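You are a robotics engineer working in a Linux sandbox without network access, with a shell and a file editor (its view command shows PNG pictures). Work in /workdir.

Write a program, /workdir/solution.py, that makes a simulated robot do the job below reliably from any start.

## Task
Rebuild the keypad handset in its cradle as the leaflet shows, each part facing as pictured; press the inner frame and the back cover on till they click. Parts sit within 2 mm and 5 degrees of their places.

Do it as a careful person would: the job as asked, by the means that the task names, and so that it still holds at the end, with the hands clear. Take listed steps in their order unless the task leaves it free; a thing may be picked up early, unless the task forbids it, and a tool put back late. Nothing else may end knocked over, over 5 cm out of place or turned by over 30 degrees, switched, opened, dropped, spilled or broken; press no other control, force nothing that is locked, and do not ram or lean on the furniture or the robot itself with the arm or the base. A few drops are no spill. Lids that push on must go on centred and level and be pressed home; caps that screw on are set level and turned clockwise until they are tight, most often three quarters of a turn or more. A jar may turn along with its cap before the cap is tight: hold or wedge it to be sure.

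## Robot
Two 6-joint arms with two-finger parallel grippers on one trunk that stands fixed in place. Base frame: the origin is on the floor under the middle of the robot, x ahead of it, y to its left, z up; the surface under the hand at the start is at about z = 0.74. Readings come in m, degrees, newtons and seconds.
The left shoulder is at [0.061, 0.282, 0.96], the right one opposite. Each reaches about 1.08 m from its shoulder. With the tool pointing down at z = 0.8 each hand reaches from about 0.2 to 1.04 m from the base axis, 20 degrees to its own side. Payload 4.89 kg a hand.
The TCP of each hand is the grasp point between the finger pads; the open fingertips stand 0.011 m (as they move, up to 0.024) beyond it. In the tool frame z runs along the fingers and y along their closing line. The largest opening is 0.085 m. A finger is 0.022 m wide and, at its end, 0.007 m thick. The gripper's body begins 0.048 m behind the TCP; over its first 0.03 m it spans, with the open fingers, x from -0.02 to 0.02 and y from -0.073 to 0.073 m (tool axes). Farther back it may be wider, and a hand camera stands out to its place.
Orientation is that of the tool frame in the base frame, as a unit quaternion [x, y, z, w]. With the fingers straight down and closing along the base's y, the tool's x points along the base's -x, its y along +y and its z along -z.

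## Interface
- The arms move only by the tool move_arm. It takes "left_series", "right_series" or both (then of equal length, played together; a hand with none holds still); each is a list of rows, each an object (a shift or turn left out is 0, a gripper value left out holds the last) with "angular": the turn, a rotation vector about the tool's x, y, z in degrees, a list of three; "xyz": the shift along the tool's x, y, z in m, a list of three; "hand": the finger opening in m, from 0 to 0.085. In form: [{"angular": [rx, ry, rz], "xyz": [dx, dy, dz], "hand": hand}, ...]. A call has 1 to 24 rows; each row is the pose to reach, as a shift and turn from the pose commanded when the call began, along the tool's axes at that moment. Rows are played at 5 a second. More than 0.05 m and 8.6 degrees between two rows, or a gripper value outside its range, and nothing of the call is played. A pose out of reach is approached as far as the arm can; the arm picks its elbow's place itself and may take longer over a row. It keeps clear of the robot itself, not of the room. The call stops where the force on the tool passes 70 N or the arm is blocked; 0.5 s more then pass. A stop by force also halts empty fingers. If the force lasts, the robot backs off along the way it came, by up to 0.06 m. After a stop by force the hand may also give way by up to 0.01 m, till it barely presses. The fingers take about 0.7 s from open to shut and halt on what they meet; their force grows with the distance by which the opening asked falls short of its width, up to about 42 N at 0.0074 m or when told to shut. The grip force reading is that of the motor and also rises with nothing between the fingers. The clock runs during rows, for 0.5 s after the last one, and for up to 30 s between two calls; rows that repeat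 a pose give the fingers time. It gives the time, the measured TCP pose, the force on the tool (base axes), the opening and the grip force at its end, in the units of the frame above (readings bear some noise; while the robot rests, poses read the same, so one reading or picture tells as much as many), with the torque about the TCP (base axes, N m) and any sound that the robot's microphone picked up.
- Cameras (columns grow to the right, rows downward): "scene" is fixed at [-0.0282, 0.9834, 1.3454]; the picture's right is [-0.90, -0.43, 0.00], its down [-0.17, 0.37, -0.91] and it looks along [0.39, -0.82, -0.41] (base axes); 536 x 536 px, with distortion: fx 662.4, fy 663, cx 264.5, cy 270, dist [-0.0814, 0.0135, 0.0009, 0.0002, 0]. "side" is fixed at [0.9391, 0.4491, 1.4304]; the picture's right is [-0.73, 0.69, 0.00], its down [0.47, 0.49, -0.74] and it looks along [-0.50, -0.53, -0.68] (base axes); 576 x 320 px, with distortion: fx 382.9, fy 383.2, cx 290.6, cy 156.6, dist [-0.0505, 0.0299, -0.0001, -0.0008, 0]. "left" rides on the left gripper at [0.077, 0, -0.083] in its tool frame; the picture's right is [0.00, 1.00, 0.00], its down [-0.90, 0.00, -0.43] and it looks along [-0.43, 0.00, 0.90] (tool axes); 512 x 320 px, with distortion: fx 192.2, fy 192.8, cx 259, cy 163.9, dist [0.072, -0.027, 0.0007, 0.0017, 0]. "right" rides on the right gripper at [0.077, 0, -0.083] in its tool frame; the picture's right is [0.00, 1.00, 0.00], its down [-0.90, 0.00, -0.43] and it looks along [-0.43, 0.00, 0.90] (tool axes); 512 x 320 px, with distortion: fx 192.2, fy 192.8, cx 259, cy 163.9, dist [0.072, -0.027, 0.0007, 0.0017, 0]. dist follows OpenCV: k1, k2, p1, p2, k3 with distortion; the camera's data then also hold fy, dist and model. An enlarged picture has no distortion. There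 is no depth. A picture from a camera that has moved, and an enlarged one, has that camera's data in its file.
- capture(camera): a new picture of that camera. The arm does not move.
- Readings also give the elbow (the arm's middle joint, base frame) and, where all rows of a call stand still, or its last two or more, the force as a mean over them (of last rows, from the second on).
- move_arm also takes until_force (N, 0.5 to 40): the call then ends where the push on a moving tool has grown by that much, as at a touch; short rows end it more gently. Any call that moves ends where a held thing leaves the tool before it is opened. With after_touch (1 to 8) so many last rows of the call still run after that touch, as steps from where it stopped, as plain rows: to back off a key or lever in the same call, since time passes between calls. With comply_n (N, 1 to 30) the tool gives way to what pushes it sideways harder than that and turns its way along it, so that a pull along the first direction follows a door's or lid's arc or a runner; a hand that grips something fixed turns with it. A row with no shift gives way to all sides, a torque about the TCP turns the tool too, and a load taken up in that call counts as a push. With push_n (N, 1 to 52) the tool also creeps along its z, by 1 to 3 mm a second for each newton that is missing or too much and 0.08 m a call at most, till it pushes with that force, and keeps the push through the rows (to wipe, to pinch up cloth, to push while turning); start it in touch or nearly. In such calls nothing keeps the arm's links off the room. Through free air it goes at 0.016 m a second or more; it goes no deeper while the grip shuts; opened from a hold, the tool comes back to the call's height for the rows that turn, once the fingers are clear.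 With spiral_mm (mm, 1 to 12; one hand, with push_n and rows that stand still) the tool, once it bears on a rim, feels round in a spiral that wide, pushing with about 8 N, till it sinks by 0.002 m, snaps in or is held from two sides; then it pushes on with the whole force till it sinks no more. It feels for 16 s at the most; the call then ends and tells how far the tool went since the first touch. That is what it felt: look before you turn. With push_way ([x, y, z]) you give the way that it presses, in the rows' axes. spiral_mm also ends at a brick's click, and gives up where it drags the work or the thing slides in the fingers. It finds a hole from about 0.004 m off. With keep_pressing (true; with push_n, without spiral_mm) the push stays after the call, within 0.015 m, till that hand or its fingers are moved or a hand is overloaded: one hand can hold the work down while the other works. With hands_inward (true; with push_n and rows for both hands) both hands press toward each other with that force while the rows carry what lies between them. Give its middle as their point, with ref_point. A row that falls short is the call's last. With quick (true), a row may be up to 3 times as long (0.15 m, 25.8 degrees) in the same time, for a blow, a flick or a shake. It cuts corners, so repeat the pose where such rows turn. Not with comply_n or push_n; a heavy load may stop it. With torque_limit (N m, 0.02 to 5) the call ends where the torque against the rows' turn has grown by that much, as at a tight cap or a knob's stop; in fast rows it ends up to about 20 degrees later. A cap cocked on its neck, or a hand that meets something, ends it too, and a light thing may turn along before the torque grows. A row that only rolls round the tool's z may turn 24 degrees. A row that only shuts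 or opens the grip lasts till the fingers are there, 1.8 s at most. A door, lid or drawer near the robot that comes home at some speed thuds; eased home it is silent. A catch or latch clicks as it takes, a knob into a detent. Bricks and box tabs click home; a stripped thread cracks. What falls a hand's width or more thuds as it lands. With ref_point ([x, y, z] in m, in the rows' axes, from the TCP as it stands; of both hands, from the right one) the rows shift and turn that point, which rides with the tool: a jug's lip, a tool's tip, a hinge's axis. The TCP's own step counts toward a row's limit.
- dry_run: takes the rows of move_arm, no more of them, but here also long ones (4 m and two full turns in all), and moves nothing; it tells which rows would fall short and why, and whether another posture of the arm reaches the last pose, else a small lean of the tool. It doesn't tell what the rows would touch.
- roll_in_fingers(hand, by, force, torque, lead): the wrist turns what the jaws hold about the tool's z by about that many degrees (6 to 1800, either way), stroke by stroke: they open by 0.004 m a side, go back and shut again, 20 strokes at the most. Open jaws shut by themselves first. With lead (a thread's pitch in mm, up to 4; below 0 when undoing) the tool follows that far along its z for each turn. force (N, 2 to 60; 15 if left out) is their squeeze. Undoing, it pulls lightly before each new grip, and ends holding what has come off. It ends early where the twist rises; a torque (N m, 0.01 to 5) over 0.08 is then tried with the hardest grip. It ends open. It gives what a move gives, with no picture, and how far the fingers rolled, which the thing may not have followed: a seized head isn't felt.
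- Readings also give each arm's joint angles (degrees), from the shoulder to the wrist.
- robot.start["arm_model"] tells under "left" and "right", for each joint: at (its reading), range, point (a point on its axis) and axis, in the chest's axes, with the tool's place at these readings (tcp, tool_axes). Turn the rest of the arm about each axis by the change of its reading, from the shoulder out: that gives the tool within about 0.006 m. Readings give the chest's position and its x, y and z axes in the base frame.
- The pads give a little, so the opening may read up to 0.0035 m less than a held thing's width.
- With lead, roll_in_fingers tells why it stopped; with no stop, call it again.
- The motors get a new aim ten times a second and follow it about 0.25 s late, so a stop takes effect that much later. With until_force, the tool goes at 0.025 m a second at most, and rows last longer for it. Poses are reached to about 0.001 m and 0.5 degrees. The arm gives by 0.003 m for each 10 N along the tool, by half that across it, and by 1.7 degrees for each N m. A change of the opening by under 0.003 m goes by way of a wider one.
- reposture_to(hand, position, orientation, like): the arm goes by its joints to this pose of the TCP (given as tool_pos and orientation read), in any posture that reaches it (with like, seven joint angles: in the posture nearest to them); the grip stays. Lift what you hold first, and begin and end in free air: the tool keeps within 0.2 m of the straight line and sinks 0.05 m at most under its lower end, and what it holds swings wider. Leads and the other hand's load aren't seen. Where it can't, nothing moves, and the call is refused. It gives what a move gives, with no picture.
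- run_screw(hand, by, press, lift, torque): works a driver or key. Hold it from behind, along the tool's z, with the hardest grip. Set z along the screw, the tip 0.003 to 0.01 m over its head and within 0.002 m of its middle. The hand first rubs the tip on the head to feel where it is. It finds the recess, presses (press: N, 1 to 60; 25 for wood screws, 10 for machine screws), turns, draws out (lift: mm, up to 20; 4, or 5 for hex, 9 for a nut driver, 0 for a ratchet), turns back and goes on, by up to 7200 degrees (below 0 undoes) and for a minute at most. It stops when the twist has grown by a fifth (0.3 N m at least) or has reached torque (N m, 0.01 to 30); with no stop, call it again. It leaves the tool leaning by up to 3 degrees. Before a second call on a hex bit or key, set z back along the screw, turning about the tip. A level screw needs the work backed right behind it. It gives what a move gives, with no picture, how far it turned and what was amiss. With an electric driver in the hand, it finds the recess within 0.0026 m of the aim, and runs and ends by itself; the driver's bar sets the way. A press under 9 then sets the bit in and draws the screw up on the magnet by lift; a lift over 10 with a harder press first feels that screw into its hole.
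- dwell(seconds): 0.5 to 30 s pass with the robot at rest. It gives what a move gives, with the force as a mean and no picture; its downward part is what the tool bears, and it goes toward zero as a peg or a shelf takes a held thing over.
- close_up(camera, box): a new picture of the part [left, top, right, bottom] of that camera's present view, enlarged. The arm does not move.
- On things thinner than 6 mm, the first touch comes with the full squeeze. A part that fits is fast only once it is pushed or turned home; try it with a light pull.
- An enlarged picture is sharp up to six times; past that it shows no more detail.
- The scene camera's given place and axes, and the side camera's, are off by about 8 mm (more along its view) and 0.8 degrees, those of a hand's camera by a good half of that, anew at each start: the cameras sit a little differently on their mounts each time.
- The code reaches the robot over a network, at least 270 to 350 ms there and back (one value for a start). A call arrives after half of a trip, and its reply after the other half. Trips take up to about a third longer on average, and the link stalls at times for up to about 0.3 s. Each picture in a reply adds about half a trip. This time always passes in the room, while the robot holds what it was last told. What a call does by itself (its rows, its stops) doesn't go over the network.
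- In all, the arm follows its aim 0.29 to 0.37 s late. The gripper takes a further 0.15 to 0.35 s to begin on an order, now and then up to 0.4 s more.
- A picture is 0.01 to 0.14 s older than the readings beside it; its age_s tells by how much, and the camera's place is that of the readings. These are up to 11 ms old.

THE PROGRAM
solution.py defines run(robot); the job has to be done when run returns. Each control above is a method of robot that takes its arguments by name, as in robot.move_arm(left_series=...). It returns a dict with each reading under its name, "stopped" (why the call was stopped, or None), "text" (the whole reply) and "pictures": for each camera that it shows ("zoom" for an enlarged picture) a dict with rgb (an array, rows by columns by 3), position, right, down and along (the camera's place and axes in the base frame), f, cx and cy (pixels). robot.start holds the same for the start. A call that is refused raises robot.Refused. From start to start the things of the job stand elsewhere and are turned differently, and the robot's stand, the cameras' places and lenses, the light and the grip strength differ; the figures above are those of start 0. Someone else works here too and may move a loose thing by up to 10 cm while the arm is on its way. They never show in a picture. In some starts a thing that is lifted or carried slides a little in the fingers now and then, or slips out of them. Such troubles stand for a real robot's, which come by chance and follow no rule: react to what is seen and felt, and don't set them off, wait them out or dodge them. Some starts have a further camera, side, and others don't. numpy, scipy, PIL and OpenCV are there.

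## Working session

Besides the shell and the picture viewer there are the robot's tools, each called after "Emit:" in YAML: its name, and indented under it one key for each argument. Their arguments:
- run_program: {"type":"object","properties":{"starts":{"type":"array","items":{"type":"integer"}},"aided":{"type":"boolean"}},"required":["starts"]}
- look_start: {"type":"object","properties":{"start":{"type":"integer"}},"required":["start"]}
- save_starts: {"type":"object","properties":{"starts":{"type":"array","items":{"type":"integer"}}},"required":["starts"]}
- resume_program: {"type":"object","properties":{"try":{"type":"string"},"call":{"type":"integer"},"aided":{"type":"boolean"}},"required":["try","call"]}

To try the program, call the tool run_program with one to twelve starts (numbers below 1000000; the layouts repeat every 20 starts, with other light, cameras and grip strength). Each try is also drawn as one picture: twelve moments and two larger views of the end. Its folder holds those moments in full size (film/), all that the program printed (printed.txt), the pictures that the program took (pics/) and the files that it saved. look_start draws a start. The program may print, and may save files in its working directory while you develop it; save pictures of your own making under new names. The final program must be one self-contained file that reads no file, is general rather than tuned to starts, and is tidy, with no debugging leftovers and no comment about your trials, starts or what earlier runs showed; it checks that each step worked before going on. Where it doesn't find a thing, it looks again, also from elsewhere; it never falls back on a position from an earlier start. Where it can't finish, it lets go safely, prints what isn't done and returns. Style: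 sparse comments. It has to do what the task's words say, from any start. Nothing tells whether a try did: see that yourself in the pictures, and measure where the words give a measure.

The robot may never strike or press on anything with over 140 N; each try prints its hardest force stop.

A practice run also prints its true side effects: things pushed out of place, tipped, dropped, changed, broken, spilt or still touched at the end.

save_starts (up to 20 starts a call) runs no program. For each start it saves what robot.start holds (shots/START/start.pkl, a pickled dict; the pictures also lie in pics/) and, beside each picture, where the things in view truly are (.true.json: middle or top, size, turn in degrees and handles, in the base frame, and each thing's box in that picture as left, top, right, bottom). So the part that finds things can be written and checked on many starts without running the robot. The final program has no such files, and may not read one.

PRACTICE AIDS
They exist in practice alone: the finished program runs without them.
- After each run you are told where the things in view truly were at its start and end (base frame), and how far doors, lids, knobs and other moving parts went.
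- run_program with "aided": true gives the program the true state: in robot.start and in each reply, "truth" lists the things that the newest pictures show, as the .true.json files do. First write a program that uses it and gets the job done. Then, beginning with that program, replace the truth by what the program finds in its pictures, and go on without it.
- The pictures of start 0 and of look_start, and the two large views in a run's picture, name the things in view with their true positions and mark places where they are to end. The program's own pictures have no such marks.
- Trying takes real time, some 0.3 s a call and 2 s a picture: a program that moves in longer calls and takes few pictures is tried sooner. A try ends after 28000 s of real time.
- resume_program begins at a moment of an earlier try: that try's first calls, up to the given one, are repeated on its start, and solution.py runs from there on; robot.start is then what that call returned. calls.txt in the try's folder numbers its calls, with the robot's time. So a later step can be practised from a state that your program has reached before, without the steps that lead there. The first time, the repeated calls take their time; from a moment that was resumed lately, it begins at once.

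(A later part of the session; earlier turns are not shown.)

Emit:
run_program:
  starts: [2,3,4,5,6,7,8,9,10,11,12,14]
  aided: true

```text
start 2: the program ran to its end; ended at 636 s after 388 calls; force stops 0; side effects: none; picture: runs/017_start2/film.png
truly, at the start (base frame, m): white keypad middle [0.363, 0.045, 0.756], turned -90.0 degrees; silver display middle [0.463, 0.045, 0.756], turned -90.0 degrees; small black earpiece middle [0.488, 0.115, 0.756], turned -90.0 degrees; green main board middle [0.413, 0.195, 0.756], turned -90.0 degrees; square phone camera middle [0.413, 0.115, 0.758], turned -90.0 degrees; round vibration motor middle [0.338, 0.115, 0.757], turned -90.0 degrees; gold loudspeaker middle [0.493, -0.22, 0.757], turned -90.0 degrees; orange sim card middle [0.428, -0.22, 0.755], turned -90.0 degrees; yellow battery middle [0.343, -0.22, 0.758], turned -90.0 degrees; grey inner frame middle [0.413, -0.145, 0.759], turned -90.0 degrees; blue back cover middle [0.345, -0.334, 0.755], turned -4.0 degrees; keypad phone leaflet middle [0.717, -0.092, 0.873], turned -89.0 degrees; blue front shell middle [0.413, -0.05, 0.767], turned -90.0 degrees; aluminium cradle middle [0.413, -0.05, 0.757], turned -90.0 degrees; green work board middle [0.413, -0.05, 0.747], turned -90.0 degrees
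truly, at the end (base frame, m): white keypad middle [0.386, -0.05, 0.765], turned -90.0 degrees; silver display middle [0.431, -0.05, 0.765], turned -90.0 degrees; small black earpiece middle [0.46, -0.05, 0.765], turned -90.0 degrees; green main board middle [0.412, -0.049, 0.768], turned -90.0 degrees; square phone camera middle [0.46, -0.049, 0.772], turned -90.0 degrees; gold loudspeaker middle [0.369, -0.05, 0.772], turned -90.0 degrees; orange sim card middle [0.407, -0.05, 0.77], turned -90.0 degrees; yellow battery middle [0.407, -0.05, 0.774], turned -90.0 degrees; grey inner frame middle [0.412, -0.05, 0.772], turned -90.0 degrees; blue back cover middle [0.412, -0.05, 0.771], turned -90.0 degrees

start 3: the program ran to its end; ended at 578 s after 348 calls; force stops 0; side effects: none; picture: runs/017_start3/film.png
truly, at the start (base frame, m): white keypad middle [0.363, 0.145, 0.756], turned -90.0 degrees; silver display middle [0.463, 0.145, 0.756], turned -90.0 degrees; small black earpiece middle [0.488, 0.215, 0.756], turned -90.0 degrees; green main board middle [0.413, 0.295, 0.756], turned -90.0 degrees; square phone camera middle [0.413, 0.215, 0.758], turned -90.0 degrees; round vibration motor middle [0.338, 0.215, 0.757], turned -90.0 degrees; gold loudspeaker middle [0.493, -0.12, 0.757], turned -90.0 degrees; orange sim card middle [0.428, -0.12, 0.755], turned -90.0 degrees; yellow battery middle [0.343, -0.12, 0.758], turned -90.0 degrees; grey inner frame middle [0.413, -0.045, 0.759], turned -90.0 degrees; blue back cover middle [0.431, -0.182, 0.755], turned 84.0 degrees; keypad phone leaflet middle [0.713, 0.087, 0.873], turned -79.0 degrees; yellow spares carton middle [0.917, -0.422, 0.815], turned -86.0 degrees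; white spares carton middle [0.92, -0.415, 0.785], turned -93.0 degrees; teal spares carton middle [0.918, -0.42, 0.755], turned -88.0 degrees
truly, at the end (base frame, m): white keypad middle [0.387, 0.051, 0.765], turned -90.0 degrees; silver display middle [0.432, 0.05, 0.765], turned -90.0 degrees; small black earpiece middle [0.461, 0.051, 0.765], turned -90.0 degrees; green main board middle [0.413, 0.051, 0.768], turned -90.0 degrees; square phone camera middle [0.46, 0.051, 0.772], turned -90.0 degrees; gold loudspeaker middle [0.37, 0.051, 0.772], turned -90.0 degrees; orange sim card middle [0.408, 0.051, 0.77], turned -90.0 degrees; yellow battery middle [0.408, 0.05, 0.774], turned -90.0 degrees; grey inner frame middle [0.413, 0.05, 0.772], turned -90.0 degrees; blue back cover middle [0.413, 0.05, 0.771], turned -90.0 degrees

start 4: the program ran to its end; ended at 570 s after 344 calls; force stops 0; side effects: none; picture: runs/017_start4/film.png
truly, at the start (base frame, m): white keypad middle [0.413, 0.145, 0.756], turned -90.0 degrees; silver display middle [0.513, 0.145, 0.756], turned -90.0 degrees; small black earpiece middle [0.538, 0.215, 0.756], turned -90.0 degrees; green main board middle [0.463, 0.295, 0.756], turned -90.0 degrees; square phone camera middle [0.463, 0.215, 0.758], turned -90.0 degrees; round vibration motor middle [0.388, 0.215, 0.757], turned -90.0 degrees; gold loudspeaker middle [0.543, -0.12, 0.757], turned -90.0 degrees; orange sim card middle [0.478, -0.12, 0.755], turned -90.0 degrees; yellow battery middle [0.393, -0.12, 0.758], turned -90.0 degrees; grey inner frame middle [0.463, -0.045, 0.759], turned -90.0 degrees; blue back cover middle [0.51, -0.283, 0.753], turned 69.0 degrees; keypad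 phone leaflet middle [0.733, 0.128, 0.873], turned -88.0 degrees; blue front shell middle [0.463, 0.05, 0.767], turned -90.0 degrees; aluminium cradle middle [0.463, 0.05, 0.757], turned -90.0 degrees; green work board middle [0.463, 0.05, 0.747], turned -90.0 degrees; yellow spares carton middle [0.967, -0.422, 0.815], turned -86.0 degrees
truly, at the end (base frame, m): white keypad middle [0.438, 0.05, 0.765], turned -90.0 degrees; silver display middle [0.483, 0.051, 0.765], turned -90.0 degrees; small black earpiece middle [0.512, 0.051, 0.765], turned -90.0 degrees; green main board middle [0.464, 0.051, 0.768], turned -90.0 degrees; square phone camera middle [0.511, 0.051, 0.772], turned -90.0 degrees; gold loudspeaker middle [0.421, 0.051, 0.772], turned -90.0 degrees; orange sim card middle [0.459, 0.051, 0.77], turned -90.0 degrees; yellow battery middle [0.459, 0.051, 0.774], turned -90.0 degrees; grey inner frame middle [0.464, 0.051, 0.772], turned -90.0 degrees; blue back cover middle [0.464, 0.051, 0.771], turned -90.0 degrees; keypad phone leaflet middle [0.733, 0.128, 0.873], turned -88.0 degrees

start 5: the program ran to its end; ended at 592 s after 372 calls; force stops 0; side effects: none; picture: runs/017_start5/film.png
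truly, at the start (base frame, m): white keypad middle [0.413, 0.045, 0.756], turned -90.0 degrees; silver display middle [0.513, 0.045, 0.756], turned -90.0 degrees; small black earpiece middle [0.538, 0.115, 0.756], turned -90.0 degrees; green main board middle [0.463, 0.195, 0.756], turned -90.0 degrees; square phone camera middle [0.463, 0.115, 0.758], turned -90.0 degrees; round vibration motor middle [0.388, 0.115, 0.757], turned -90.0 degrees; gold loudspeaker middle [0.543, -0.22, 0.757], turned -90.0 degrees; orange sim card middle [0.478, -0.22, 0.755], turned -90.0 degrees; yellow battery middle [0.393, -0.22, 0.758], turned -90.0 degrees; grey inner frame middle [0.463, -0.145, 0.759], turned -90.0 degrees; blue back cover middle [0.568, -0.333, 0.755], turned 0.0 degrees; keypad phone leaflet middle [0.758, -0.029, 0.873], turned -94.0 degrees; blue front shell middle [0.463, -0.05, 0.767], turned -90.0 degrees; aluminium cradle middle [0.463, -0.05, 0.757], turned -90.0 degrees; green work board middle [0.463, -0.05, 0.747], turned -90.0 degrees; yellow spares carton middle [0.967, -0.522, 0.815], turned -86.0 degrees
truly, at the end (base frame, m): white keypad middle [0.437, -0.05, 0.765], turned -90.0 degrees; silver display middle [0.482, -0.05, 0.765], turned -90.0 degrees; small black earpiece middle [0.511, -0.05, 0.765], turned -90.0 degrees; green main board middle [0.463, -0.049, 0.768], turned -90.0 degrees; square phone camera middle [0.511, -0.049, 0.772], turned -90.0 degrees; gold loudspeaker middle [0.42, -0.049, 0.772], turned -91.0 degrees; orange sim card middle [0.458, -0.049, 0.77], turned -90.0 degrees; yellow battery middle [0.458, -0.049, 0.774], turned -90.0 degrees; grey inner frame middle [0.463, -0.05, 0.772], turned -90.0 degrees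; blue back cover middle [0.463, -0.05, 0.771], turned -90.0 degrees

start 6: the program ran to its end; ended at 608 s after 399 calls; force stops 0; side effects: none; picture: runs/017_start6/film.png
truly, at the start (base frame, m): white keypad middle [0.563, 0.145, 0.756], turned -90.0 degrees; silver display middle [0.663, 0.145, 0.756], turned -90.0 degrees; small black earpiece middle [0.688, 0.215, 0.756], turned -90.0 degrees; green main board middle [0.613, 0.295, 0.756], turned -90.0 degrees; square phone camera middle [0.613, 0.215, 0.758], turned -90.0 degrees; round vibration motor middle [0.538, 0.215, 0.757], turned -90.0 degrees; gold loudspeaker middle [0.693, -0.12, 0.757], turned -90.0 degrees; orange sim card middle [0.628, -0.12, 0.755], turned -90.0 degrees; yellow battery middle [0.543, -0.12, 0.758], turned -90.0 degrees; grey inner frame middle [0.613, -0.045, 0.759], turned -90.0 degrees; blue back cover middle [0.632, -0.281, 0.754], turned -125.0 degrees; blue front shell middle [0.613, 0.05, 0.767], turned -90.0 degrees; aluminium cradle middle [0.613, 0.05, 0.757], turned -90.0 degrees; green work board middle [0.613, 0.05, 0.747], turned -90.0 degrees
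truly, at the end (base frame, m): white keypad middle [0.585, 0.05, 0.765], turned -90.0 degrees; silver display middle [0.631, 0.05, 0.765], turned -90.0 degrees; small black earpiece middle [0.66, 0.05, 0.765], turned -90.0 degrees; green main board middle [0.612, 0.05, 0.768], turned -90.0 degrees; square phone camera middle [0.66, 0.05, 0.772], turned -91.0 degrees; round vibration motor middle [0.644, 0.05, 0.77], turned -90.0 degrees; gold loudspeaker middle [0.569, 0.049, 0.772], turned -90.0 degrees; orange sim card middle [0.607, 0.05, 0.77], turned -90.0 degrees; yellow battery middle [0.607, 0.05, 0.774], turned -90.0 degrees; grey inner frame middle [0.611, 0.05, 0.772], turned -90.0 degrees; blue back cover middle [0.611, 0.05, 0.772], turned -90.0 degrees
Stopped at the back cover: it was not found. Not fitted: back cover.

start 7: the program ran to its end; ended at 591 s after 358 calls; force stops 0; side effects: none; picture: runs/017_start7/film.png
truly, at the start (base frame, m): white keypad middle [0.363, 0.145, 0.756], turned -90.0 degrees; silver display middle [0.463, 0.145, 0.756], turned -90.0 degrees; small black earpiece middle [0.488, 0.215, 0.756], turned -90.0 degrees; green main board middle [0.413, 0.295, 0.756], turned -90.0 degrees; square phone camera middle [0.413, 0.215, 0.758], turned -90.0 degrees; round vibration motor middle [0.338, 0.215, 0.757], turned -90.0 degrees; gold loudspeaker middle [0.493, -0.12, 0.757], turned -90.0 degrees; orange sim card middle [0.428, -0.12, 0.755], turned -90.0 degrees; yellow battery middle [0.343, -0.12, 0.758], turned -90.0 degrees; grey inner frame middle [0.413, -0.045, 0.759], turned -90.0 degrees; blue back cover middle [0.369, -0.265, 0.755], turned -170.0 degrees; keypad phone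 leaflet middle [0.703, 0.076, 0.873], turned -91.0 degrees; blue front shell middle [0.413, 0.05, 0.767], turned -90.0 degrees; aluminium cradle middle [0.413, 0.05, 0.757], turned -90.0 degrees; green work board middle [0.413, 0.05, 0.747], turned -90.0 degrees
truly, at the end (base frame, m): white keypad middle [0.388, 0.051, 0.765], turned -90.0 degrees; silver display middle [0.433, 0.051, 0.765], turned -90.0 degrees; small black earpiece middle [0.462, 0.051, 0.765], turned -90.0 degrees; green main board middle [0.414, 0.051, 0.768], turned -90.0 degrees; square phone camera middle [0.461, 0.051, 0.772], turned -90.0 degrees; round vibration motor middle [0.447, 0.051, 0.77], turned -90.0 degrees; gold loudspeaker middle [0.371, 0.051, 0.772], turned -90.0 degrees; orange sim card middle [0.409, 0.051, 0.77], turned -91.0 degrees; yellow battery middle [0.409, 0.051, 0.774], turned -90.0 degrees; grey inner frame middle [0.414, 0.051, 0.772], turned -90.0 degrees; blue back cover middle [0.414, 0.051, 0.771], turned -90.0 degrees
Stopped at the back cover: it did not click. Not fitted: back cover.

start 8: the program ran to its end; ended at 236 s after 139 calls; force stops 0; side effects: none; picture: runs/017_start8/film.png
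truly, at the start (base frame, m): white keypad middle [0.463, 0.145, 0.756], turned -90.0 degrees; silver display middle [0.563, 0.145, 0.756], turned -90.0 degrees; small black earpiece middle [0.588, 0.215, 0.756], turned -90.0 degrees; green main board middle [0.513, 0.295, 0.756], turned -90.0 degrees; square phone camera middle [0.513, 0.215, 0.758], turned -90.0 degrees; round vibration motor middle [0.438, 0.215, 0.757], turned -90.0 degrees; gold loudspeaker middle [0.593, -0.12, 0.757], turned -90.0 degrees; orange sim card middle [0.528, -0.12, 0.755], turned -90.0 degrees; yellow battery middle [0.443, -0.12, 0.758], turned -90.0 degrees; grey inner frame middle [0.513, -0.045, 0.759], turned -90.0 degrees; blue back cover middle [0.471, -0.262, 0.755], turned 38.0 degrees; blue front shell middle [0.513, 0.05, 0.767], turned -90.0 degrees; keypad phone leaflet middle [0.784, 0.011, 0.873], turned -90.0 degrees; aluminium cradle middle [0.513, 0.05, 0.757], turned -90.0 degrees; green work board middle [0.513, 0.05, 0.747], turned -90.0 degrees
truly, at the end (base frame, m): white keypad middle [0.482, 0.097, 0.759], turned -90.0 degrees; silver display middle [0.532, 0.05, 0.765], turned -90.0 degrees; small black earpiece middle [0.562, 0.05, 0.765], turned -90.0 degrees; green main board middle [0.513, 0.295, 0.756], turned -90.0 degrees; square phone camera middle [0.513, 0.215, 0.758], turned -90.0 degrees; round vibration motor middle [0.438, 0.215, 0.757], turned -90.0 degrees; gold loudspeaker middle [0.593, -0.12, 0.757], turned -90.0 degrees; orange sim card middle [0.528, -0.12, 0.755], turned -90.0 degrees; yellow battery middle [0.443, -0.12, 0.758], turned -90.0 degrees; grey inner frame middle [0.513, -0.045, 0.759], turned -90.0 degrees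; blue back cover middle [0.471, -0.262, 0.755], turned 38.0 degrees
Stopped at the keypad: the fingers met something. Not fitted: keypad, main board, vibration motor, camera, inner frame, SIM card, loudspeaker, battery, back cover.

start 9: the program ran to its end; ended at 632 s after 411 calls; force stops 0; side effects: none; picture: runs/017_start9/film.png
truly, at the start (base frame, m): white keypad middle [0.463, 0.095, 0.756], turned -90.0 degrees; silver display middle [0.563, 0.095, 0.756], turned -90.0 degrees; small black earpiece middle [0.588, 0.165, 0.756], turned -90.0 degrees; green main board middle [0.513, 0.245, 0.756], turned -90.0 degrees; square phone camera middle [0.513, 0.165, 0.758], turned -90.0 degrees; round vibration motor middle [0.438, 0.165, 0.757], turned -90.0 degrees; gold loudspeaker middle [0.593, -0.17, 0.757], turned -90.0 degrees; orange sim card middle [0.528, -0.17, 0.755], turned -90.0 degrees; yellow battery middle [0.443, -0.17, 0.758], turned -90.0 degrees; grey inner frame middle [0.513, -0.095, 0.759], turned -90.0 degrees; blue back cover middle [0.479, -0.284, 0.755], turned -14.0 degrees; blue front shell middle [0.513, 0.0, 0.767], turned -90.0 degrees; aluminium cradle middle [0.513, 0.0, 0.757], turned -90.0 degrees; green work board middle [0.513, 0.0, 0.747], turned -90.0 degrees; keypad phone leaflet middle [0.809, 0.004, 0.873], turned -87.0 degrees
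truly, at the end (base frame, m): white keypad middle [0.487, 0.0, 0.765], turned -90.0 degrees; silver display middle [0.533, 0.0, 0.765], turned -90.0 degrees; small black earpiece middle [0.561, 0.0, 0.765], turned -90.0 degrees; green main board middle [0.513, 0.0, 0.768], turned -90.0 degrees; square phone camera middle [0.56, 0.0, 0.772], turned -90.0 degrees; round vibration motor middle [0.546, -0.001, 0.77], turned -90.0 degrees; gold loudspeaker middle [0.47, 0.0, 0.772], turned -90.0 degrees; orange sim card middle [0.509, 0.0, 0.77], turned -90.0 degrees; yellow battery middle [0.508, 0.0, 0.774], turned -90.0 degrees; grey inner frame middle [0.513, 0.0, 0.772], turned -90.0 degrees; blue back cover middle [0.513, 0.0, 0.771], turned -90.0 degrees

start 10: the program ran to its end; ended at 569 s after 369 calls; force stops 0; side effects: none; picture: runs/017_start10/film.png
truly, at the start (base frame, m): white keypad middle [0.463, 0.145, 0.756], turned -90.0 degrees; silver display middle [0.563, 0.145, 0.756], turned -90.0 degrees; small black earpiece middle [0.588, 0.215, 0.756], turned -90.0 degrees; green main board middle [0.513, 0.295, 0.756], turned -90.0 degrees; square phone camera middle [0.513, 0.215, 0.758], turned -90.0 degrees; round vibration motor middle [0.438, 0.215, 0.757], turned -90.0 degrees; gold loudspeaker middle [0.593, -0.12, 0.757], turned -90.0 degrees; orange sim card middle [0.528, -0.12, 0.755], turned -90.0 degrees; yellow battery middle [0.443, -0.12, 0.758], turned -90.0 degrees; grey inner frame middle [0.513, -0.045, 0.759], turned -90.0 degrees; blue back cover middle [0.631, -0.201, 0.755], turned -1.0 degrees; keypad phone leaflet middle [0.811, 0.006, 0.873], turned -93.0 degrees; yellow spares carton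 middle [1.017, -0.422, 0.815], turned -86.0 degrees
truly, at the end (base frame, m): white keypad middle [0.488, 0.05, 0.765], turned -90.0 degrees; silver display middle [0.533, 0.051, 0.765], turned -90.0 degrees; small black earpiece middle [0.562, 0.051, 0.765], turned -90.0 degrees; green main board middle [0.514, 0.051, 0.768], turned -90.0 degrees; square phone camera middle [0.561, 0.051, 0.772], turned -90.0 degrees; yellow battery middle [0.509, 0.051, 0.774], turned -90.0 degrees; grey inner frame middle [0.514, 0.051, 0.772], turned -90.0 degrees; blue back cover middle [0.514, 0.051, 0.771], turned -90.0 degrees

start 11: the program ran to its end; ended at 617 s after 376 calls; force stops 0; side effects: none; picture: runs/017_start11/film.png
truly, at the start (base frame, m): white keypad middle [0.363, 0.095, 0.756], turned -90.0 degrees; silver display middle [0.463, 0.095, 0.756], turned -90.0 degrees; small black earpiece middle [0.488, 0.165, 0.756], turned -90.0 degrees; green main board middle [0.413, 0.245, 0.756], turned -90.0 degrees; square phone camera middle [0.413, 0.165, 0.758], turned -90.0 degrees; round vibration motor middle [0.338, 0.165, 0.757], turned -90.0 degrees; gold loudspeaker middle [0.493, -0.17, 0.757], turned -90.0 degrees; orange sim card middle [0.428, -0.17, 0.755], turned -90.0 degrees; yellow battery middle [0.343, -0.17, 0.758], turned -90.0 degrees; grey inner frame middle [0.413, -0.095, 0.759], turned -90.0 degrees; blue back cover middle [0.507, -0.272, 0.755], turned 146.0 degrees; keypad phone leaflet middle [0.703, 0.046, 0.873], turned -93.0 degrees
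truly, at the end (base frame, m): white keypad middle [0.387, 0.0, 0.765], turned -90.0 degrees; silver display middle [0.433, 0.0, 0.765], turned -90.0 degrees; green main board middle [0.414, 0.0, 0.768], turned -90.0 degrees; square phone camera middle [0.461, 0.0, 0.772], turned -90.0 degrees; gold loudspeaker middle [0.371, 0.001, 0.772], turned -91.0 degrees; yellow battery middle [0.409, 0.001, 0.774], turned -90.0 degrees; grey inner frame middle [0.414, 0.0, 0.772], turned -90.0 degrees; blue back cover middle [0.414, 0.0, 0.771], turned -90.0 degrees

start 12: the program ran to its end; ended at 490 s after 308 calls; force stops 0; side effects: none; picture: runs/017_start12/film.png
truly, at the start (base frame, m): white keypad middle [0.363, 0.145, 0.756], turned -90.0 degrees; silver display middle [0.463, 0.145, 0.756], turned -90.0 degrees; small black earpiece middle [0.488, 0.215, 0.756], turned -90.0 degrees; green main board middle [0.413, 0.295, 0.756], turned -90.0 degrees; square phone camera middle [0.413, 0.215, 0.758], turned -90.0 degrees; round vibration motor middle [0.338, 0.215, 0.757], turned -90.0 degrees; gold loudspeaker middle [0.493, -0.12, 0.757], turned -90.0 degrees; orange sim card middle [0.428, -0.12, 0.755], turned -90.0 degrees; yellow battery middle [0.343, -0.12, 0.758], turned -90.0 degrees; grey inner frame middle [0.413, -0.045, 0.759], turned -90.0 degrees; blue back cover middle [0.401, -0.283, 0.753], turned 53.0 degrees; keypad phone leaflet middle [0.7, 0.051, 0.873], turned -87.0 degrees; blue front shell middle [0.413, 0.05, 0.767], turned -90.0 degrees; aluminium cradle middle [0.413, 0.05, 0.757], turned -90.0 degrees; green work board middle [0.413, 0.05, 0.747], turned -90.0 degrees
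truly, at the end (base frame, m): white keypad middle [0.387, 0.05, 0.765], turned -90.0 degrees; silver display middle [0.432, 0.05, 0.765], turned -90.0 degrees; small black earpiece middle [0.461, 0.05, 0.765], turned -90.0 degrees; green main board middle [0.413, 0.05, 0.768], turned -90.0 degrees; square phone camera middle [0.46, 0.05, 0.772], turned -90.0 degrees; round vibration motor middle [0.446, 0.051, 0.77], turned -89.0 degrees; gold loudspeaker middle [0.493, -0.12, 0.757], turned -90.0 degrees; orange sim card middle [0.408, 0.051, 0.771], turned -91.0 degrees; yellow battery middle [0.343, -0.12, 0.758], turned -90.0 degrees; grey inner frame middle [0.413, 0.05, 0.772], turned -90.0 degrees; blue back cover middle [0.401, -0.283, 0.753], turned 53.0 degrees
Stopped at the SIM card: the fingers met something. Not fitted: SIM card, loudspeaker, battery, back cover.

start 14: the program ran to its end; ended at 506 s after 329 calls; force stops 0; side effects: none; picture: runs/017_start14/film.png
truly, at the start (base frame, m): white keypad middle [0.363, 0.145, 0.756], turned -90.0 degrees; silver display middle [0.463, 0.145, 0.756], turned -90.0 degrees; small black earpiece middle [0.488, 0.215, 0.756], turned -90.0 degrees; green main board middle [0.413, 0.295, 0.756], turned -90.0 degrees; square phone camera middle [0.413, 0.215, 0.758], turned -90.0 degrees; round vibration motor middle [0.338, 0.215, 0.757], turned -90.0 degrees; gold loudspeaker middle [0.493, -0.12, 0.757], turned -90.0 degrees; orange sim card middle [0.428, -0.12, 0.755], turned -90.0 degrees; yellow battery middle [0.343, -0.12, 0.758], turned -90.0 degrees; grey inner frame middle [0.413, -0.045, 0.759], turned -90.0 degrees; blue back cover middle [0.433, -0.228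, 0.755], turned 87.0 degrees; keypad phone leaflet middle [0.697, 0.037, 0.873], turned -83.0 degrees; blue front shell middle [0.413, 0.05, 0.767], turned -90.0 degrees; aluminium cradle middle [0.413, 0.05, 0.757], turned -90.0 degrees; green work board middle [0.413, 0.05, 0.747], turned -90.0 degrees
truly, at the end (base frame, m): white keypad middle [0.387, 0.049, 0.765], turned -90.0 degrees; silver display middle [0.433, 0.05, 0.765], turned -90.0 degrees; small black earpiece middle [0.462, 0.05, 0.765], turned -90.0 degrees; green main board middle [0.414, 0.05, 0.768], turned -90.0 degrees; square phone camera middle [0.461, 0.05, 0.772], turned -90.0 degrees; round vibration motor middle [0.447, 0.05, 0.77], turned -90.0 degrees; gold loudspeaker middle [0.37, 0.051, 0.772], turned -86.0 degrees; orange sim card middle [0.409, 0.05, 0.77], turned -90.0 degrees; yellow battery middle [0.343, -0.12, 0.758], turned -90.0 degrees; grey inner frame middle [0.414, 0.05, 0.772], turned -89.0 degrees; blue back cover middle [0.433, -0.228, 0.755], turned 86.0 degrees
Stopped at the loudspeaker: the fingers met something. Not fitted: loudspeaker, battery, back cover.
```

```bash
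cd /workdir; for d in runs/017_*; do echo "== $d"; grep -hE ">>|MISS|SLID|STOPPED|Traceback|met something|again|lean" $d/log.txt | cut -c1-200; done
```

```text
== runs/017_start10
[226 v65 353s]    >> (heard: snap)
[349 v98 536s]    >> (heard: snap)
[357 v101 545s] RESULT again back cover <[ 0.61 -0.15 -0.31] [ 0.21 -0.21 -0.03]> 0.65
== runs/017_start11
[79 v24 149s]    >> (stopped in row 1 (left hand): the held thing left the tool; the commanded pose is now the measured one)
[79 v24 149s] MISS it slipped out of the fingers
[239 v70 392s]    >> (heard: snap)
[365 v106 595s] RESULT again back cover <[0.03 0.18 1.01] [-0.81 -0.36 -0.08]> 0.65
[368 v106 601s]    >> (heard: snap)
== runs/017_start12
[79 v24 142s]    >> (stopped in row 4 (left hand): the held thing left the tool; the commanded pose is now the measured one)
[79 v24 142s] MISS it slipped out of the fingers
[182 v56 288s] RESULT again vibration motor <[-0.26  0.1   0.57] [-0.95  0.79 -0.  ]> 0.66
[241 v72 377s]    >> (heard: snap)
[273 v81 424s] MISS it did not sit in its place
[279 v84 436s] inspect lean <[408.11  51.66 770.02] [ 5.2  -1.66 -0.42]> 0.99 0.69
[283 v85 443s] met something [-0.36 -0.17  4.05] [-0.3 -0.6  1.7]
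[283 v85 443s] MISS the fingers met something
[290 v88 456s] inspect lean <[408.32  51.68 769.68] [ 4.79 -2.72 -0.51]> 0.99 0.69
[294 v89 463s] met something [ 0.48 -0.48  4.29] [-0.1  0.5  1.9]
[294 v89 463s] MISS the fingers met something
[301 v92 476s] inspect lean <[408.07  51.34 769.93] [ 4.66 -1.85 -0.48]> 0.99 0.70
[305 v93 482s] met something [-0.58  0.55  3.21] [-0.7 -0.4  1.4]
[305 v93 482s] MISS the fingers met something
[305 v93 482s] STOPPED the fingers met something
== runs/017_start14
[215 v65 334s]    >> (heard: snap)
[294 v89 445s] MISS it did not sit in its place
[300 v92 456s] inspect lean <[370.76  51.09 769.95] [ 0.08 -2.13  1.16]> 1.00 0.67
[304 v93 462s] met something [0.11 0.88 5.09] [-1.7 -0.1  1.1]
[304 v93 462s] MISS the fingers met something
[311 v96 474s] inspect lean <[370.75  51.08 769.82] [-0.24 -3.43  1.27]> 1.00 0.67
[315 v97 481s] met something [-0.28  0.99  5.1 ] [-1.6  0.6  1.8]
[315 v97 481s] MISS the fingers met something
[322 v100 493s] inspect lean <[370.89  51.03 769.57] [-0.36 -3.25  0.88]> 1.00 0.68
[326 v101 499s] met something [0.14 0.48 4.69] [-1.1  1.2  2.1]
[326 v101 499s] MISS the fingers met something
[326 v101 499s] STOPPED the fingers met something
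== runs/017_start2
[195 v60 326s] RESULT again lens <[-0.48  0.88  0.42] [-0.05  0.41 -0.  ]> 0.61
[227 v68 377s] RESULT again inner frame <[-0.53 -0.25  1.23] [ 0.09 -0.3  -0.03]> 0.65
[231 v68 386s]    >> (heard: snap)
[355 v103 578s] SLID <[ 0.93 -0.22 -0.55] [-0.02  0.09 -0.08]> 0.62
[370 v105 604s] SLID <[-1.12  0.04  0.38] [ 0.07 -1.8   0.08]> 0.58
[376 v107 612s] RESULT again back cover <[ 0.03 -0.17  0.97] [-0.09  0.16  0.08]> 0.51
[380 v107 619s]    >> (heard: snap)
== runs/017_start3
[210 v65 349s]    >> (heard: snap)
[340 v101 562s]    >> (heard: snap)
== runs/017_start4
[207 v65 344s]    >> (heard: snap)
[309 v95 503s] inspect lean <[ 509.73 -282.03  746.05] [  2.55 -11.07 158.65]> 0.82 0.57
[324 v98 532s]    >> (heard: snap)
== runs/017_start5
[219 v65 355s]    >> (heard: snap)
[364 v105 576s]    >> (heard: snap)
== runs/017_start6
[227 v65 347s]    >> (heard: snap)
[340 v97 506s] inspect lean <[ 631.15 -280.2   746.52] [  7.73   2.51 -34.96]> 0.78 0.41
[364 v101 544s] SLID <[0.69 0.01 0.29] [ 0.4  -3.96 -0.05]> 0.76
[381 v105 568s] RESULT again back cover <[-1.83 -0.17  1.24] [ 0.32 -0.54  0.06]> 0.62
[381 v105 568s] MISS it did not sit in its place
[387 v108 580s] inspect lean <[624.26  53.84 746.48] [  -1.21   -0.06 -179.83]> 0.27 0.18
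[398 v113 604s] STOPPED it was not found
== runs/017_start7
[221 v65 366s]    >> (heard: snap)
[356 v101 586s] STOPPED it did not click
== runs/017_start8
[109 v32 184s]    >> (stopped in row 3 (left hand): the held thing left the tool; the commanded pose is now the measured one)
[109 v32 184s] MISS it slipped out of the fingers
[114 v34 193s] inspect lean <[482.62  96.14 756.57] [-29.99   0.12   0.02]> 1.00 0.69
[118 v35 199s] met something [-0.42 -0.2   7.85] [ 0.  -1.5 -0.2]
[118 v35 199s] MISS the fingers met something
[123 v37 208s] inspect lean <[482.82  96.17 756.58] [-30.02   0.11   0.02]> 1.00 0.69
[127 v38 214s] met something [-0.38 -1.46  6.74] [-1.1 -0.8  1.5]
[127 v38 214s] MISS the fingers met something
[132 v40 223s] inspect lean <[482.45  96.14 756.66] [-30.02   0.13   0.  ]> 1.00 0.69
[136 v41 229s] met something [0.78 1.39 8.98] [ 0.1 -1.5  0.5]
[136 v41 229s] MISS the fingers met something
[136 v41 229s] STOPPED the fingers met something
== runs/017_start9
[87 v26 154s] SLID <[-0.1   0.    0.33] [ 0.3   2.41 -0.16]> 0.90
[229 v68 357s]    >> (stopped in row 4 (right hand): the held thing left the tool; the commanded pose is now the measured one)
[229 v68 357s] MISS it slipped out of the fingers
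[259 v76 402s]    >> (heard: snap)
[278 v81 434s]    >> (stopped in row 4 (right hand): the held thing left the tool; the commanded pose is now the measured one)
[278 v81 434s] MISS it slipped out of the fingers
[383 v114 584s] SLID <[ 0.49 -0.05 -4.72] [ 0.24  0.32 -0.08]> 0.76
[400 v117 610s] RESULT again back cover <[-0.87 -0.15  1.04] [ 0.17 -0.63  0.06]> 0.63
[403 v117 616s]    >> (heard: snap)
```

```bash
cd /workdir; show(){ echo "=========== $1 calls $2-$3"; awk -v a=$2 -v b=$3 '{ if ($1 ~ /^[0-9]+$/) n=$1; if (n>=a && n<=b) print }' runs/$1/trace.txt | cut -c1-250; awk -v a=$2 -v b=$3 '{ n=substr($1,2)+0; if (n>=a && n<=b) print }' runs/$1/log.txt | cut -c1-200; }; show 017_start11 73 84; show 017_start12 73 84;  show 017_start8 102 119
```

```text
=========== 017_start11 calls 73-84
73 close_up {'camera': 'left', 'box': [205, 162, 317, 231]} []
74 141.6 left 3 [-0.45  0.19 10.16] [0. 0. 0.] None {'comply_n': 8, 'until_force': 6} -> [462.7  94.9 777.4] [0.5, 0.5, -0.3] 0.0443 0.1 []
75 143.4 left 2 [0. 0. 0.] [0. 0. 0.] 0.033 {} -> [462.6  94.9 777.5] [-0.5, 0.5, 0.6] 0.0361 10.2 []
76 close_up {'camera': 'left', 'box': [197, 166, 325, 246]} []
      TRUE silver display [463.  95. 757.] (-91.0, 0)
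77 145.8 left 4 [  0.02  -0.04 -36.21] [0. 0. 0.] None {} -> [462.7  95.8 814.2] [-0.3, 0.8, 0.4] 0.0361 10.1 []
78 147.7 left 3 [ 30.03 -96.     0.56] [-0.11 -0.   -0.59] None {} -> [431.4  -2.4 812. ] [-1.1, 0.6, 0.1] 0.0314 0.1 []
79 148.7 left 3 [-0.69  2.31 16.01] [0.23 0.12 0.32] None {} -> [431.2  -2.  811.7] [0.0, 0.4, 0.5] 0.0338 0.1 ['stopped in row 1 (left hand): the held thing left the tool; the commanded pose is now the measured one']
80 150.4 left 3 [-0.    0.   -2.13] [0. 0. 0.] None {} -> [430.4  -2.4 813.9] [-0.7, 1.2, -0.1] 0.0338 0.0 []
81 153.4 left 10 [   2.42  221.95 -145.22] [0.23 0.11 0.69] 0.085 {} -> [426.5 220.4 958.2] [0.3, 0.0, 0.5] 0.0852 0.2 []
82 close_up {'camera': 'left', 'box': [71, 0, 450, 237]} []
      TRUE silver display [432.   0. 766.] (-90.0, 2)
83 157.6 left 8 [   1.74 -191.54   -2.01] [0.06 0.18 0.13] 0.085 {} -> [424.8  25.7 963. ] [-0.4, -0.2, -0.7] 0.0852 0.0 []
84 close_up {'camera': 'left', 'box': [81, 0, 449, 230]} []
[73 v23 139s] before <[463.05  95.2  755.  ] [-0.16  0.74 -0.  ]> 1.00
[75 v23 143s] gripped 36.10 10.20 <[ 0.49  0.31 -0.11] [0.   0.   0.34]>
[76 v24 143s] load <[-0.25  0.15 -0.  ] [-0.    0.   -0.25]> 0.91 36.10
[79 v24 149s]    >> (stopped in row 1 (left hand): the held thing left the tool; the commanded pose is now the measured one)
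[79 v24 149s] MISS it slipped out of the fingers
[82 v25 153s] ---- display ((0.25 [364.1   92.19 754.93] 162) (0.03 [309.62 314.86 754.93] -50) (0.02 [335.68 314.86 754.93] -36))
[84 v26 158s] ---- display ((0.84 [433.98  -1.87 754.93] 0) (0.25 [417.4  -20.82 754.93] -107) (0.23 [418.59  18.26 754.93] 106))
=========== 017_start12 calls 73-84
73 close_up {'camera': 'left', 'box': [201, 158, 315, 229]} []
74 135.6 left 3 [-0.49 -1.54 10.54] [0. 0. 0.] None {'comply_n': 8, 'until_force': 6} -> [464.2 144.4 777.9] [-0.8, 0.7, -0.1] 0.0445 0.0 []
75 136.9 left 2 [0.43 0.29 0.16] [-0.23 -0.46  0.18] None {'comply_n': 8, 'until_force': 6} -> [464. 145. 777.] [-0.5, 0.3, -0.3] 0.0445 0.0 []
76 138.2 left 2 [ 0.22 -0.01 -0.2 ] [0. 0. 0.] None {'comply_n': 8, 'until_force': 6} -> [463.7 144.6 778. ] [-0.2, 0.2, 0.2] 0.0445 0.0 []
77 140.2 left 2 [0. 0. 0.] [0. 0. 0.] 0.033 {} -> [463.7 144.6 778. ] [0.6, -0.2, 0.5] 0.0361 8.8 []
78 close_up {'camera': 'left', 'box': [195, 160, 325, 242]} []
      TRUE silver display [463. 145. 757.] (-90.0, 0)
79 142.5 left 4 [ -0.09   0.01 -36.11] [0. 0. 0.] None {} -> [463.8 144.8 805. ] [0.0, 0.7, 0.2] 0.0334 0.1 ['stopped in row 4 (left hand): the held thing left the tool; the commanded pose is now the measured one']
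80 144.1 left 3 [ 0.    0.   -9.03] [0. 0. 0.] None {} -> [463.5 144.8 813.6] [-0.4, 0.1, 0.6] 0.0334 0.1 []
81 146.6 left 8 [  42.59  117.57 -146.48] [ 0.    0.11 -0.34] 0.085 {} -> [419.6 261.7 958.4] [0.4, 0.1, -0.2] 0.0849 0.1 []
82 close_up {'camera': 'left', 'box': [76, 0, 453, 236]} []
      TRUE silver display [463. 146. 756.] (-88.0, 0)
83 150.8 left 8 [ -88.01 -115.34  144.88] [-0.12  0.09  0.28] 0.07 {} -> [508.7 147.2 816.4] [0.0, 0.2, 0.0] 0.0697 0.0 []
84 close_up {'camera': 'left', 'box': [186, 71, 331, 162]} []
[73 v23 133s] before <[463.33 144.98 755.11] [0.1  0.12 0.05]> 0.80
[77 v23 140s] gripped 36.10 8.80 <[-0.37  0.37 -0.41] [0.   0.11 0.39]>
[78 v24 140s] load <[-0.15 -0.03  0.  ] [-0.    0.   -0.22]> 0.91 36.10
[79 v24 142s]    >> (stopped in row 4 (left hand): the held thing left the tool; the commanded pose is now the measured one)
[79 v24 142s] MISS it slipped out of the fingers
[82 v25 147s] ---- display ((0.90 [463.44 146.56 755.13] 0) (0.25 [363.95 141.82 755.13] 113) (0.15 [432.64 145.37 755.13] -177))
[84 v26 151s] inspect ((<[463.4  146.21 755.11] [0.   0.   1.62]> 1.00 0.92) (<[475.29 146.57 755.28] [   0.      0.   -178.42]> 0.37 0.09))
=========== 017_start8 calls 102-119
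102 174.8 left 2 [44.42 -1.08 -1.47] [-0.14 -0.03  0.15] 0.046 {} -> [463.7 144.9 815.1] [0.3, 0.2, -0.7] 0.0461 0.1 []
103 176.3 left 3 [ 0.47  0.16 27.78] [-0.11 -0.    0.22] 0.046 {} -> [463.7 144.8 786.5] [-0.3, 0.0, 0.1] 0.0461 0.1 []
104 close_up {'camera': 'left', 'box': [199, 162, 311, 232]} []
105 178.5 left 3 [0.58 0.16 9.3 ] [0. 0. 0.] None {'comply_n': 8, 'until_force': 6} -> [463.4 144.8 776.9] [0.1, -0.6, 0.7] 0.0461 0.0 []
106 180.2 left 2 [0. 0. 0.] [0. 0. 0.] 0.035 {} -> [463.3 144.8 776.8] [0.2, -0.2, 0.5] 0.0386 7.6 []
107 close_up {'camera': 'left', 'box': [190, 167, 319, 247]} []
      TRUE white keypad [463. 145. 757.] (-91.0, 0)
108 182.5 left 4 [ -0.01  -0.09 -37.08] [0. 0. 0.] None {} -> [462.9 145.1 814.1] [-0.1, 0.4, -0.4] 0.0386 8.0 []
109 184.2 left 3 [-24.82 -94.85   0.36] [-0.11 -0.   -1.  ] None {} -> [485.8  54.4 812.9] [-0.6, -0.2, 0.1] 0.034 0.0 ['stopped in row 3 (left hand): the held thing left the tool; the commanded pose is now the measured one']
110 185.8 left 3 [ 0.01  0.01 -1.03] [0. 0. 0.] None {} -> [485.7  54.4 815. ] [1.0, -0.8, -0.6] 0.0349 0.0 []
111 188.7 left 10 [ -33.04  201.32 -143.52] [ 0.46 -0.23  0.69] 0.085 {} -> [517.  254.4 959.8] [0.0, -0.1, 0.0] 0.0849 0.1 []
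112 close_up {'camera': 'left', 'box': [66, 0, 449, 239]} []
      TRUE white keypad [482.  97. 759.] (-90.0, 30)
113 193.0 left 9 [ -10.93 -161.31  145.69] [0.08 0.01 0.1 ] 0.07 {} -> [529.1  94.5 813.7] [1.6, -0.2, -0.1] 0.0705 0.0 []
114 close_up {'camera': 'left', 'box': [174, 68, 329, 166]} []
115 195.8 left 4 [46.44 12.69 -0.27] [30.05  0.17  0.07] 0.046 {} -> [480.7 106.2 813.5] [-0.5, 0.2, 0.8] 0.0465 0.1 []
116 197.3 left 3 [-1.97 14.37 22.73] [-0.03 -0.09 -0.35] 0.046 {} -> [482.2 107.6 788.3] [-1.4, -0.3, -0.6] 0.0465 0.1 []
117 close_up {'camera': 'left', 'box': [209, 162, 320, 232]} []
118 199.3 left 3 [-0.4   5.52 10.1 ] [0. 0. 0.] None {'comply_n': 8, 'until_force': 6} -> [482.2 107.2 784.5] [0.0, -1.5, -0.2] 0.046 0.1 ["stopped in row 3 (left hand): the force on the tool changed by as much as was asked; the commanded pose now li
119 201.0 left 4 [  0.09 -14.72 -25.48] [0. 0. 0.] None {} -> [482.  107.6 813.9] [-0.1, 1.3, -0.7] 0.0462 0.1 []
[104 v31 176s] before <[463.   145.   755.22] [-0.1   0.49  0.01]> 1.00
[106 v31 180s] gripped 38.60 7.60 <[-0.24  0.2   0.47] [ 0.11 -0.    0.35]>
[107 v32 180s] load <[ 0.39  0.04 -0.  ] [ 0.   0.  -0.7]> 1.00 38.60
[109 v32 184s]    >> (stopped in row 3 (left hand): the held thing left the tool; the commanded pose is now the measured one)
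[109 v32 184s] MISS it slipped out of the fingers
[112 v33 189s] ---- keypad ((0.69 [483.31  93.29 755.03] 7) (0.23 [510.45 293.89 755.03] -169) (0.12 [510.45  89.75 755.03] 0))
[114 v34 193s] inspect ((<[484.98  95.17 749.68] [-0.    0.   10.66]> 0.28 0.60) (<[480.8   94.27 758.7 ] [  -0.     -0.   -177.53]> 0.11 0.17))
[114 v34 193s] inspect lean <[482.62  96.14 756.57] [-29.99   0.12   0.02]> 1.00 0.69
[117 v35 197s] before <[482.53  96.22 757.43] [-30.18   0.21  -0.04]> 0.96
[118 v35 199s] met something [-0.42 -0.2   7.85] [ 0.  -1.5 -0.2]
[118 v35 199s] MISS the fingers met something
```

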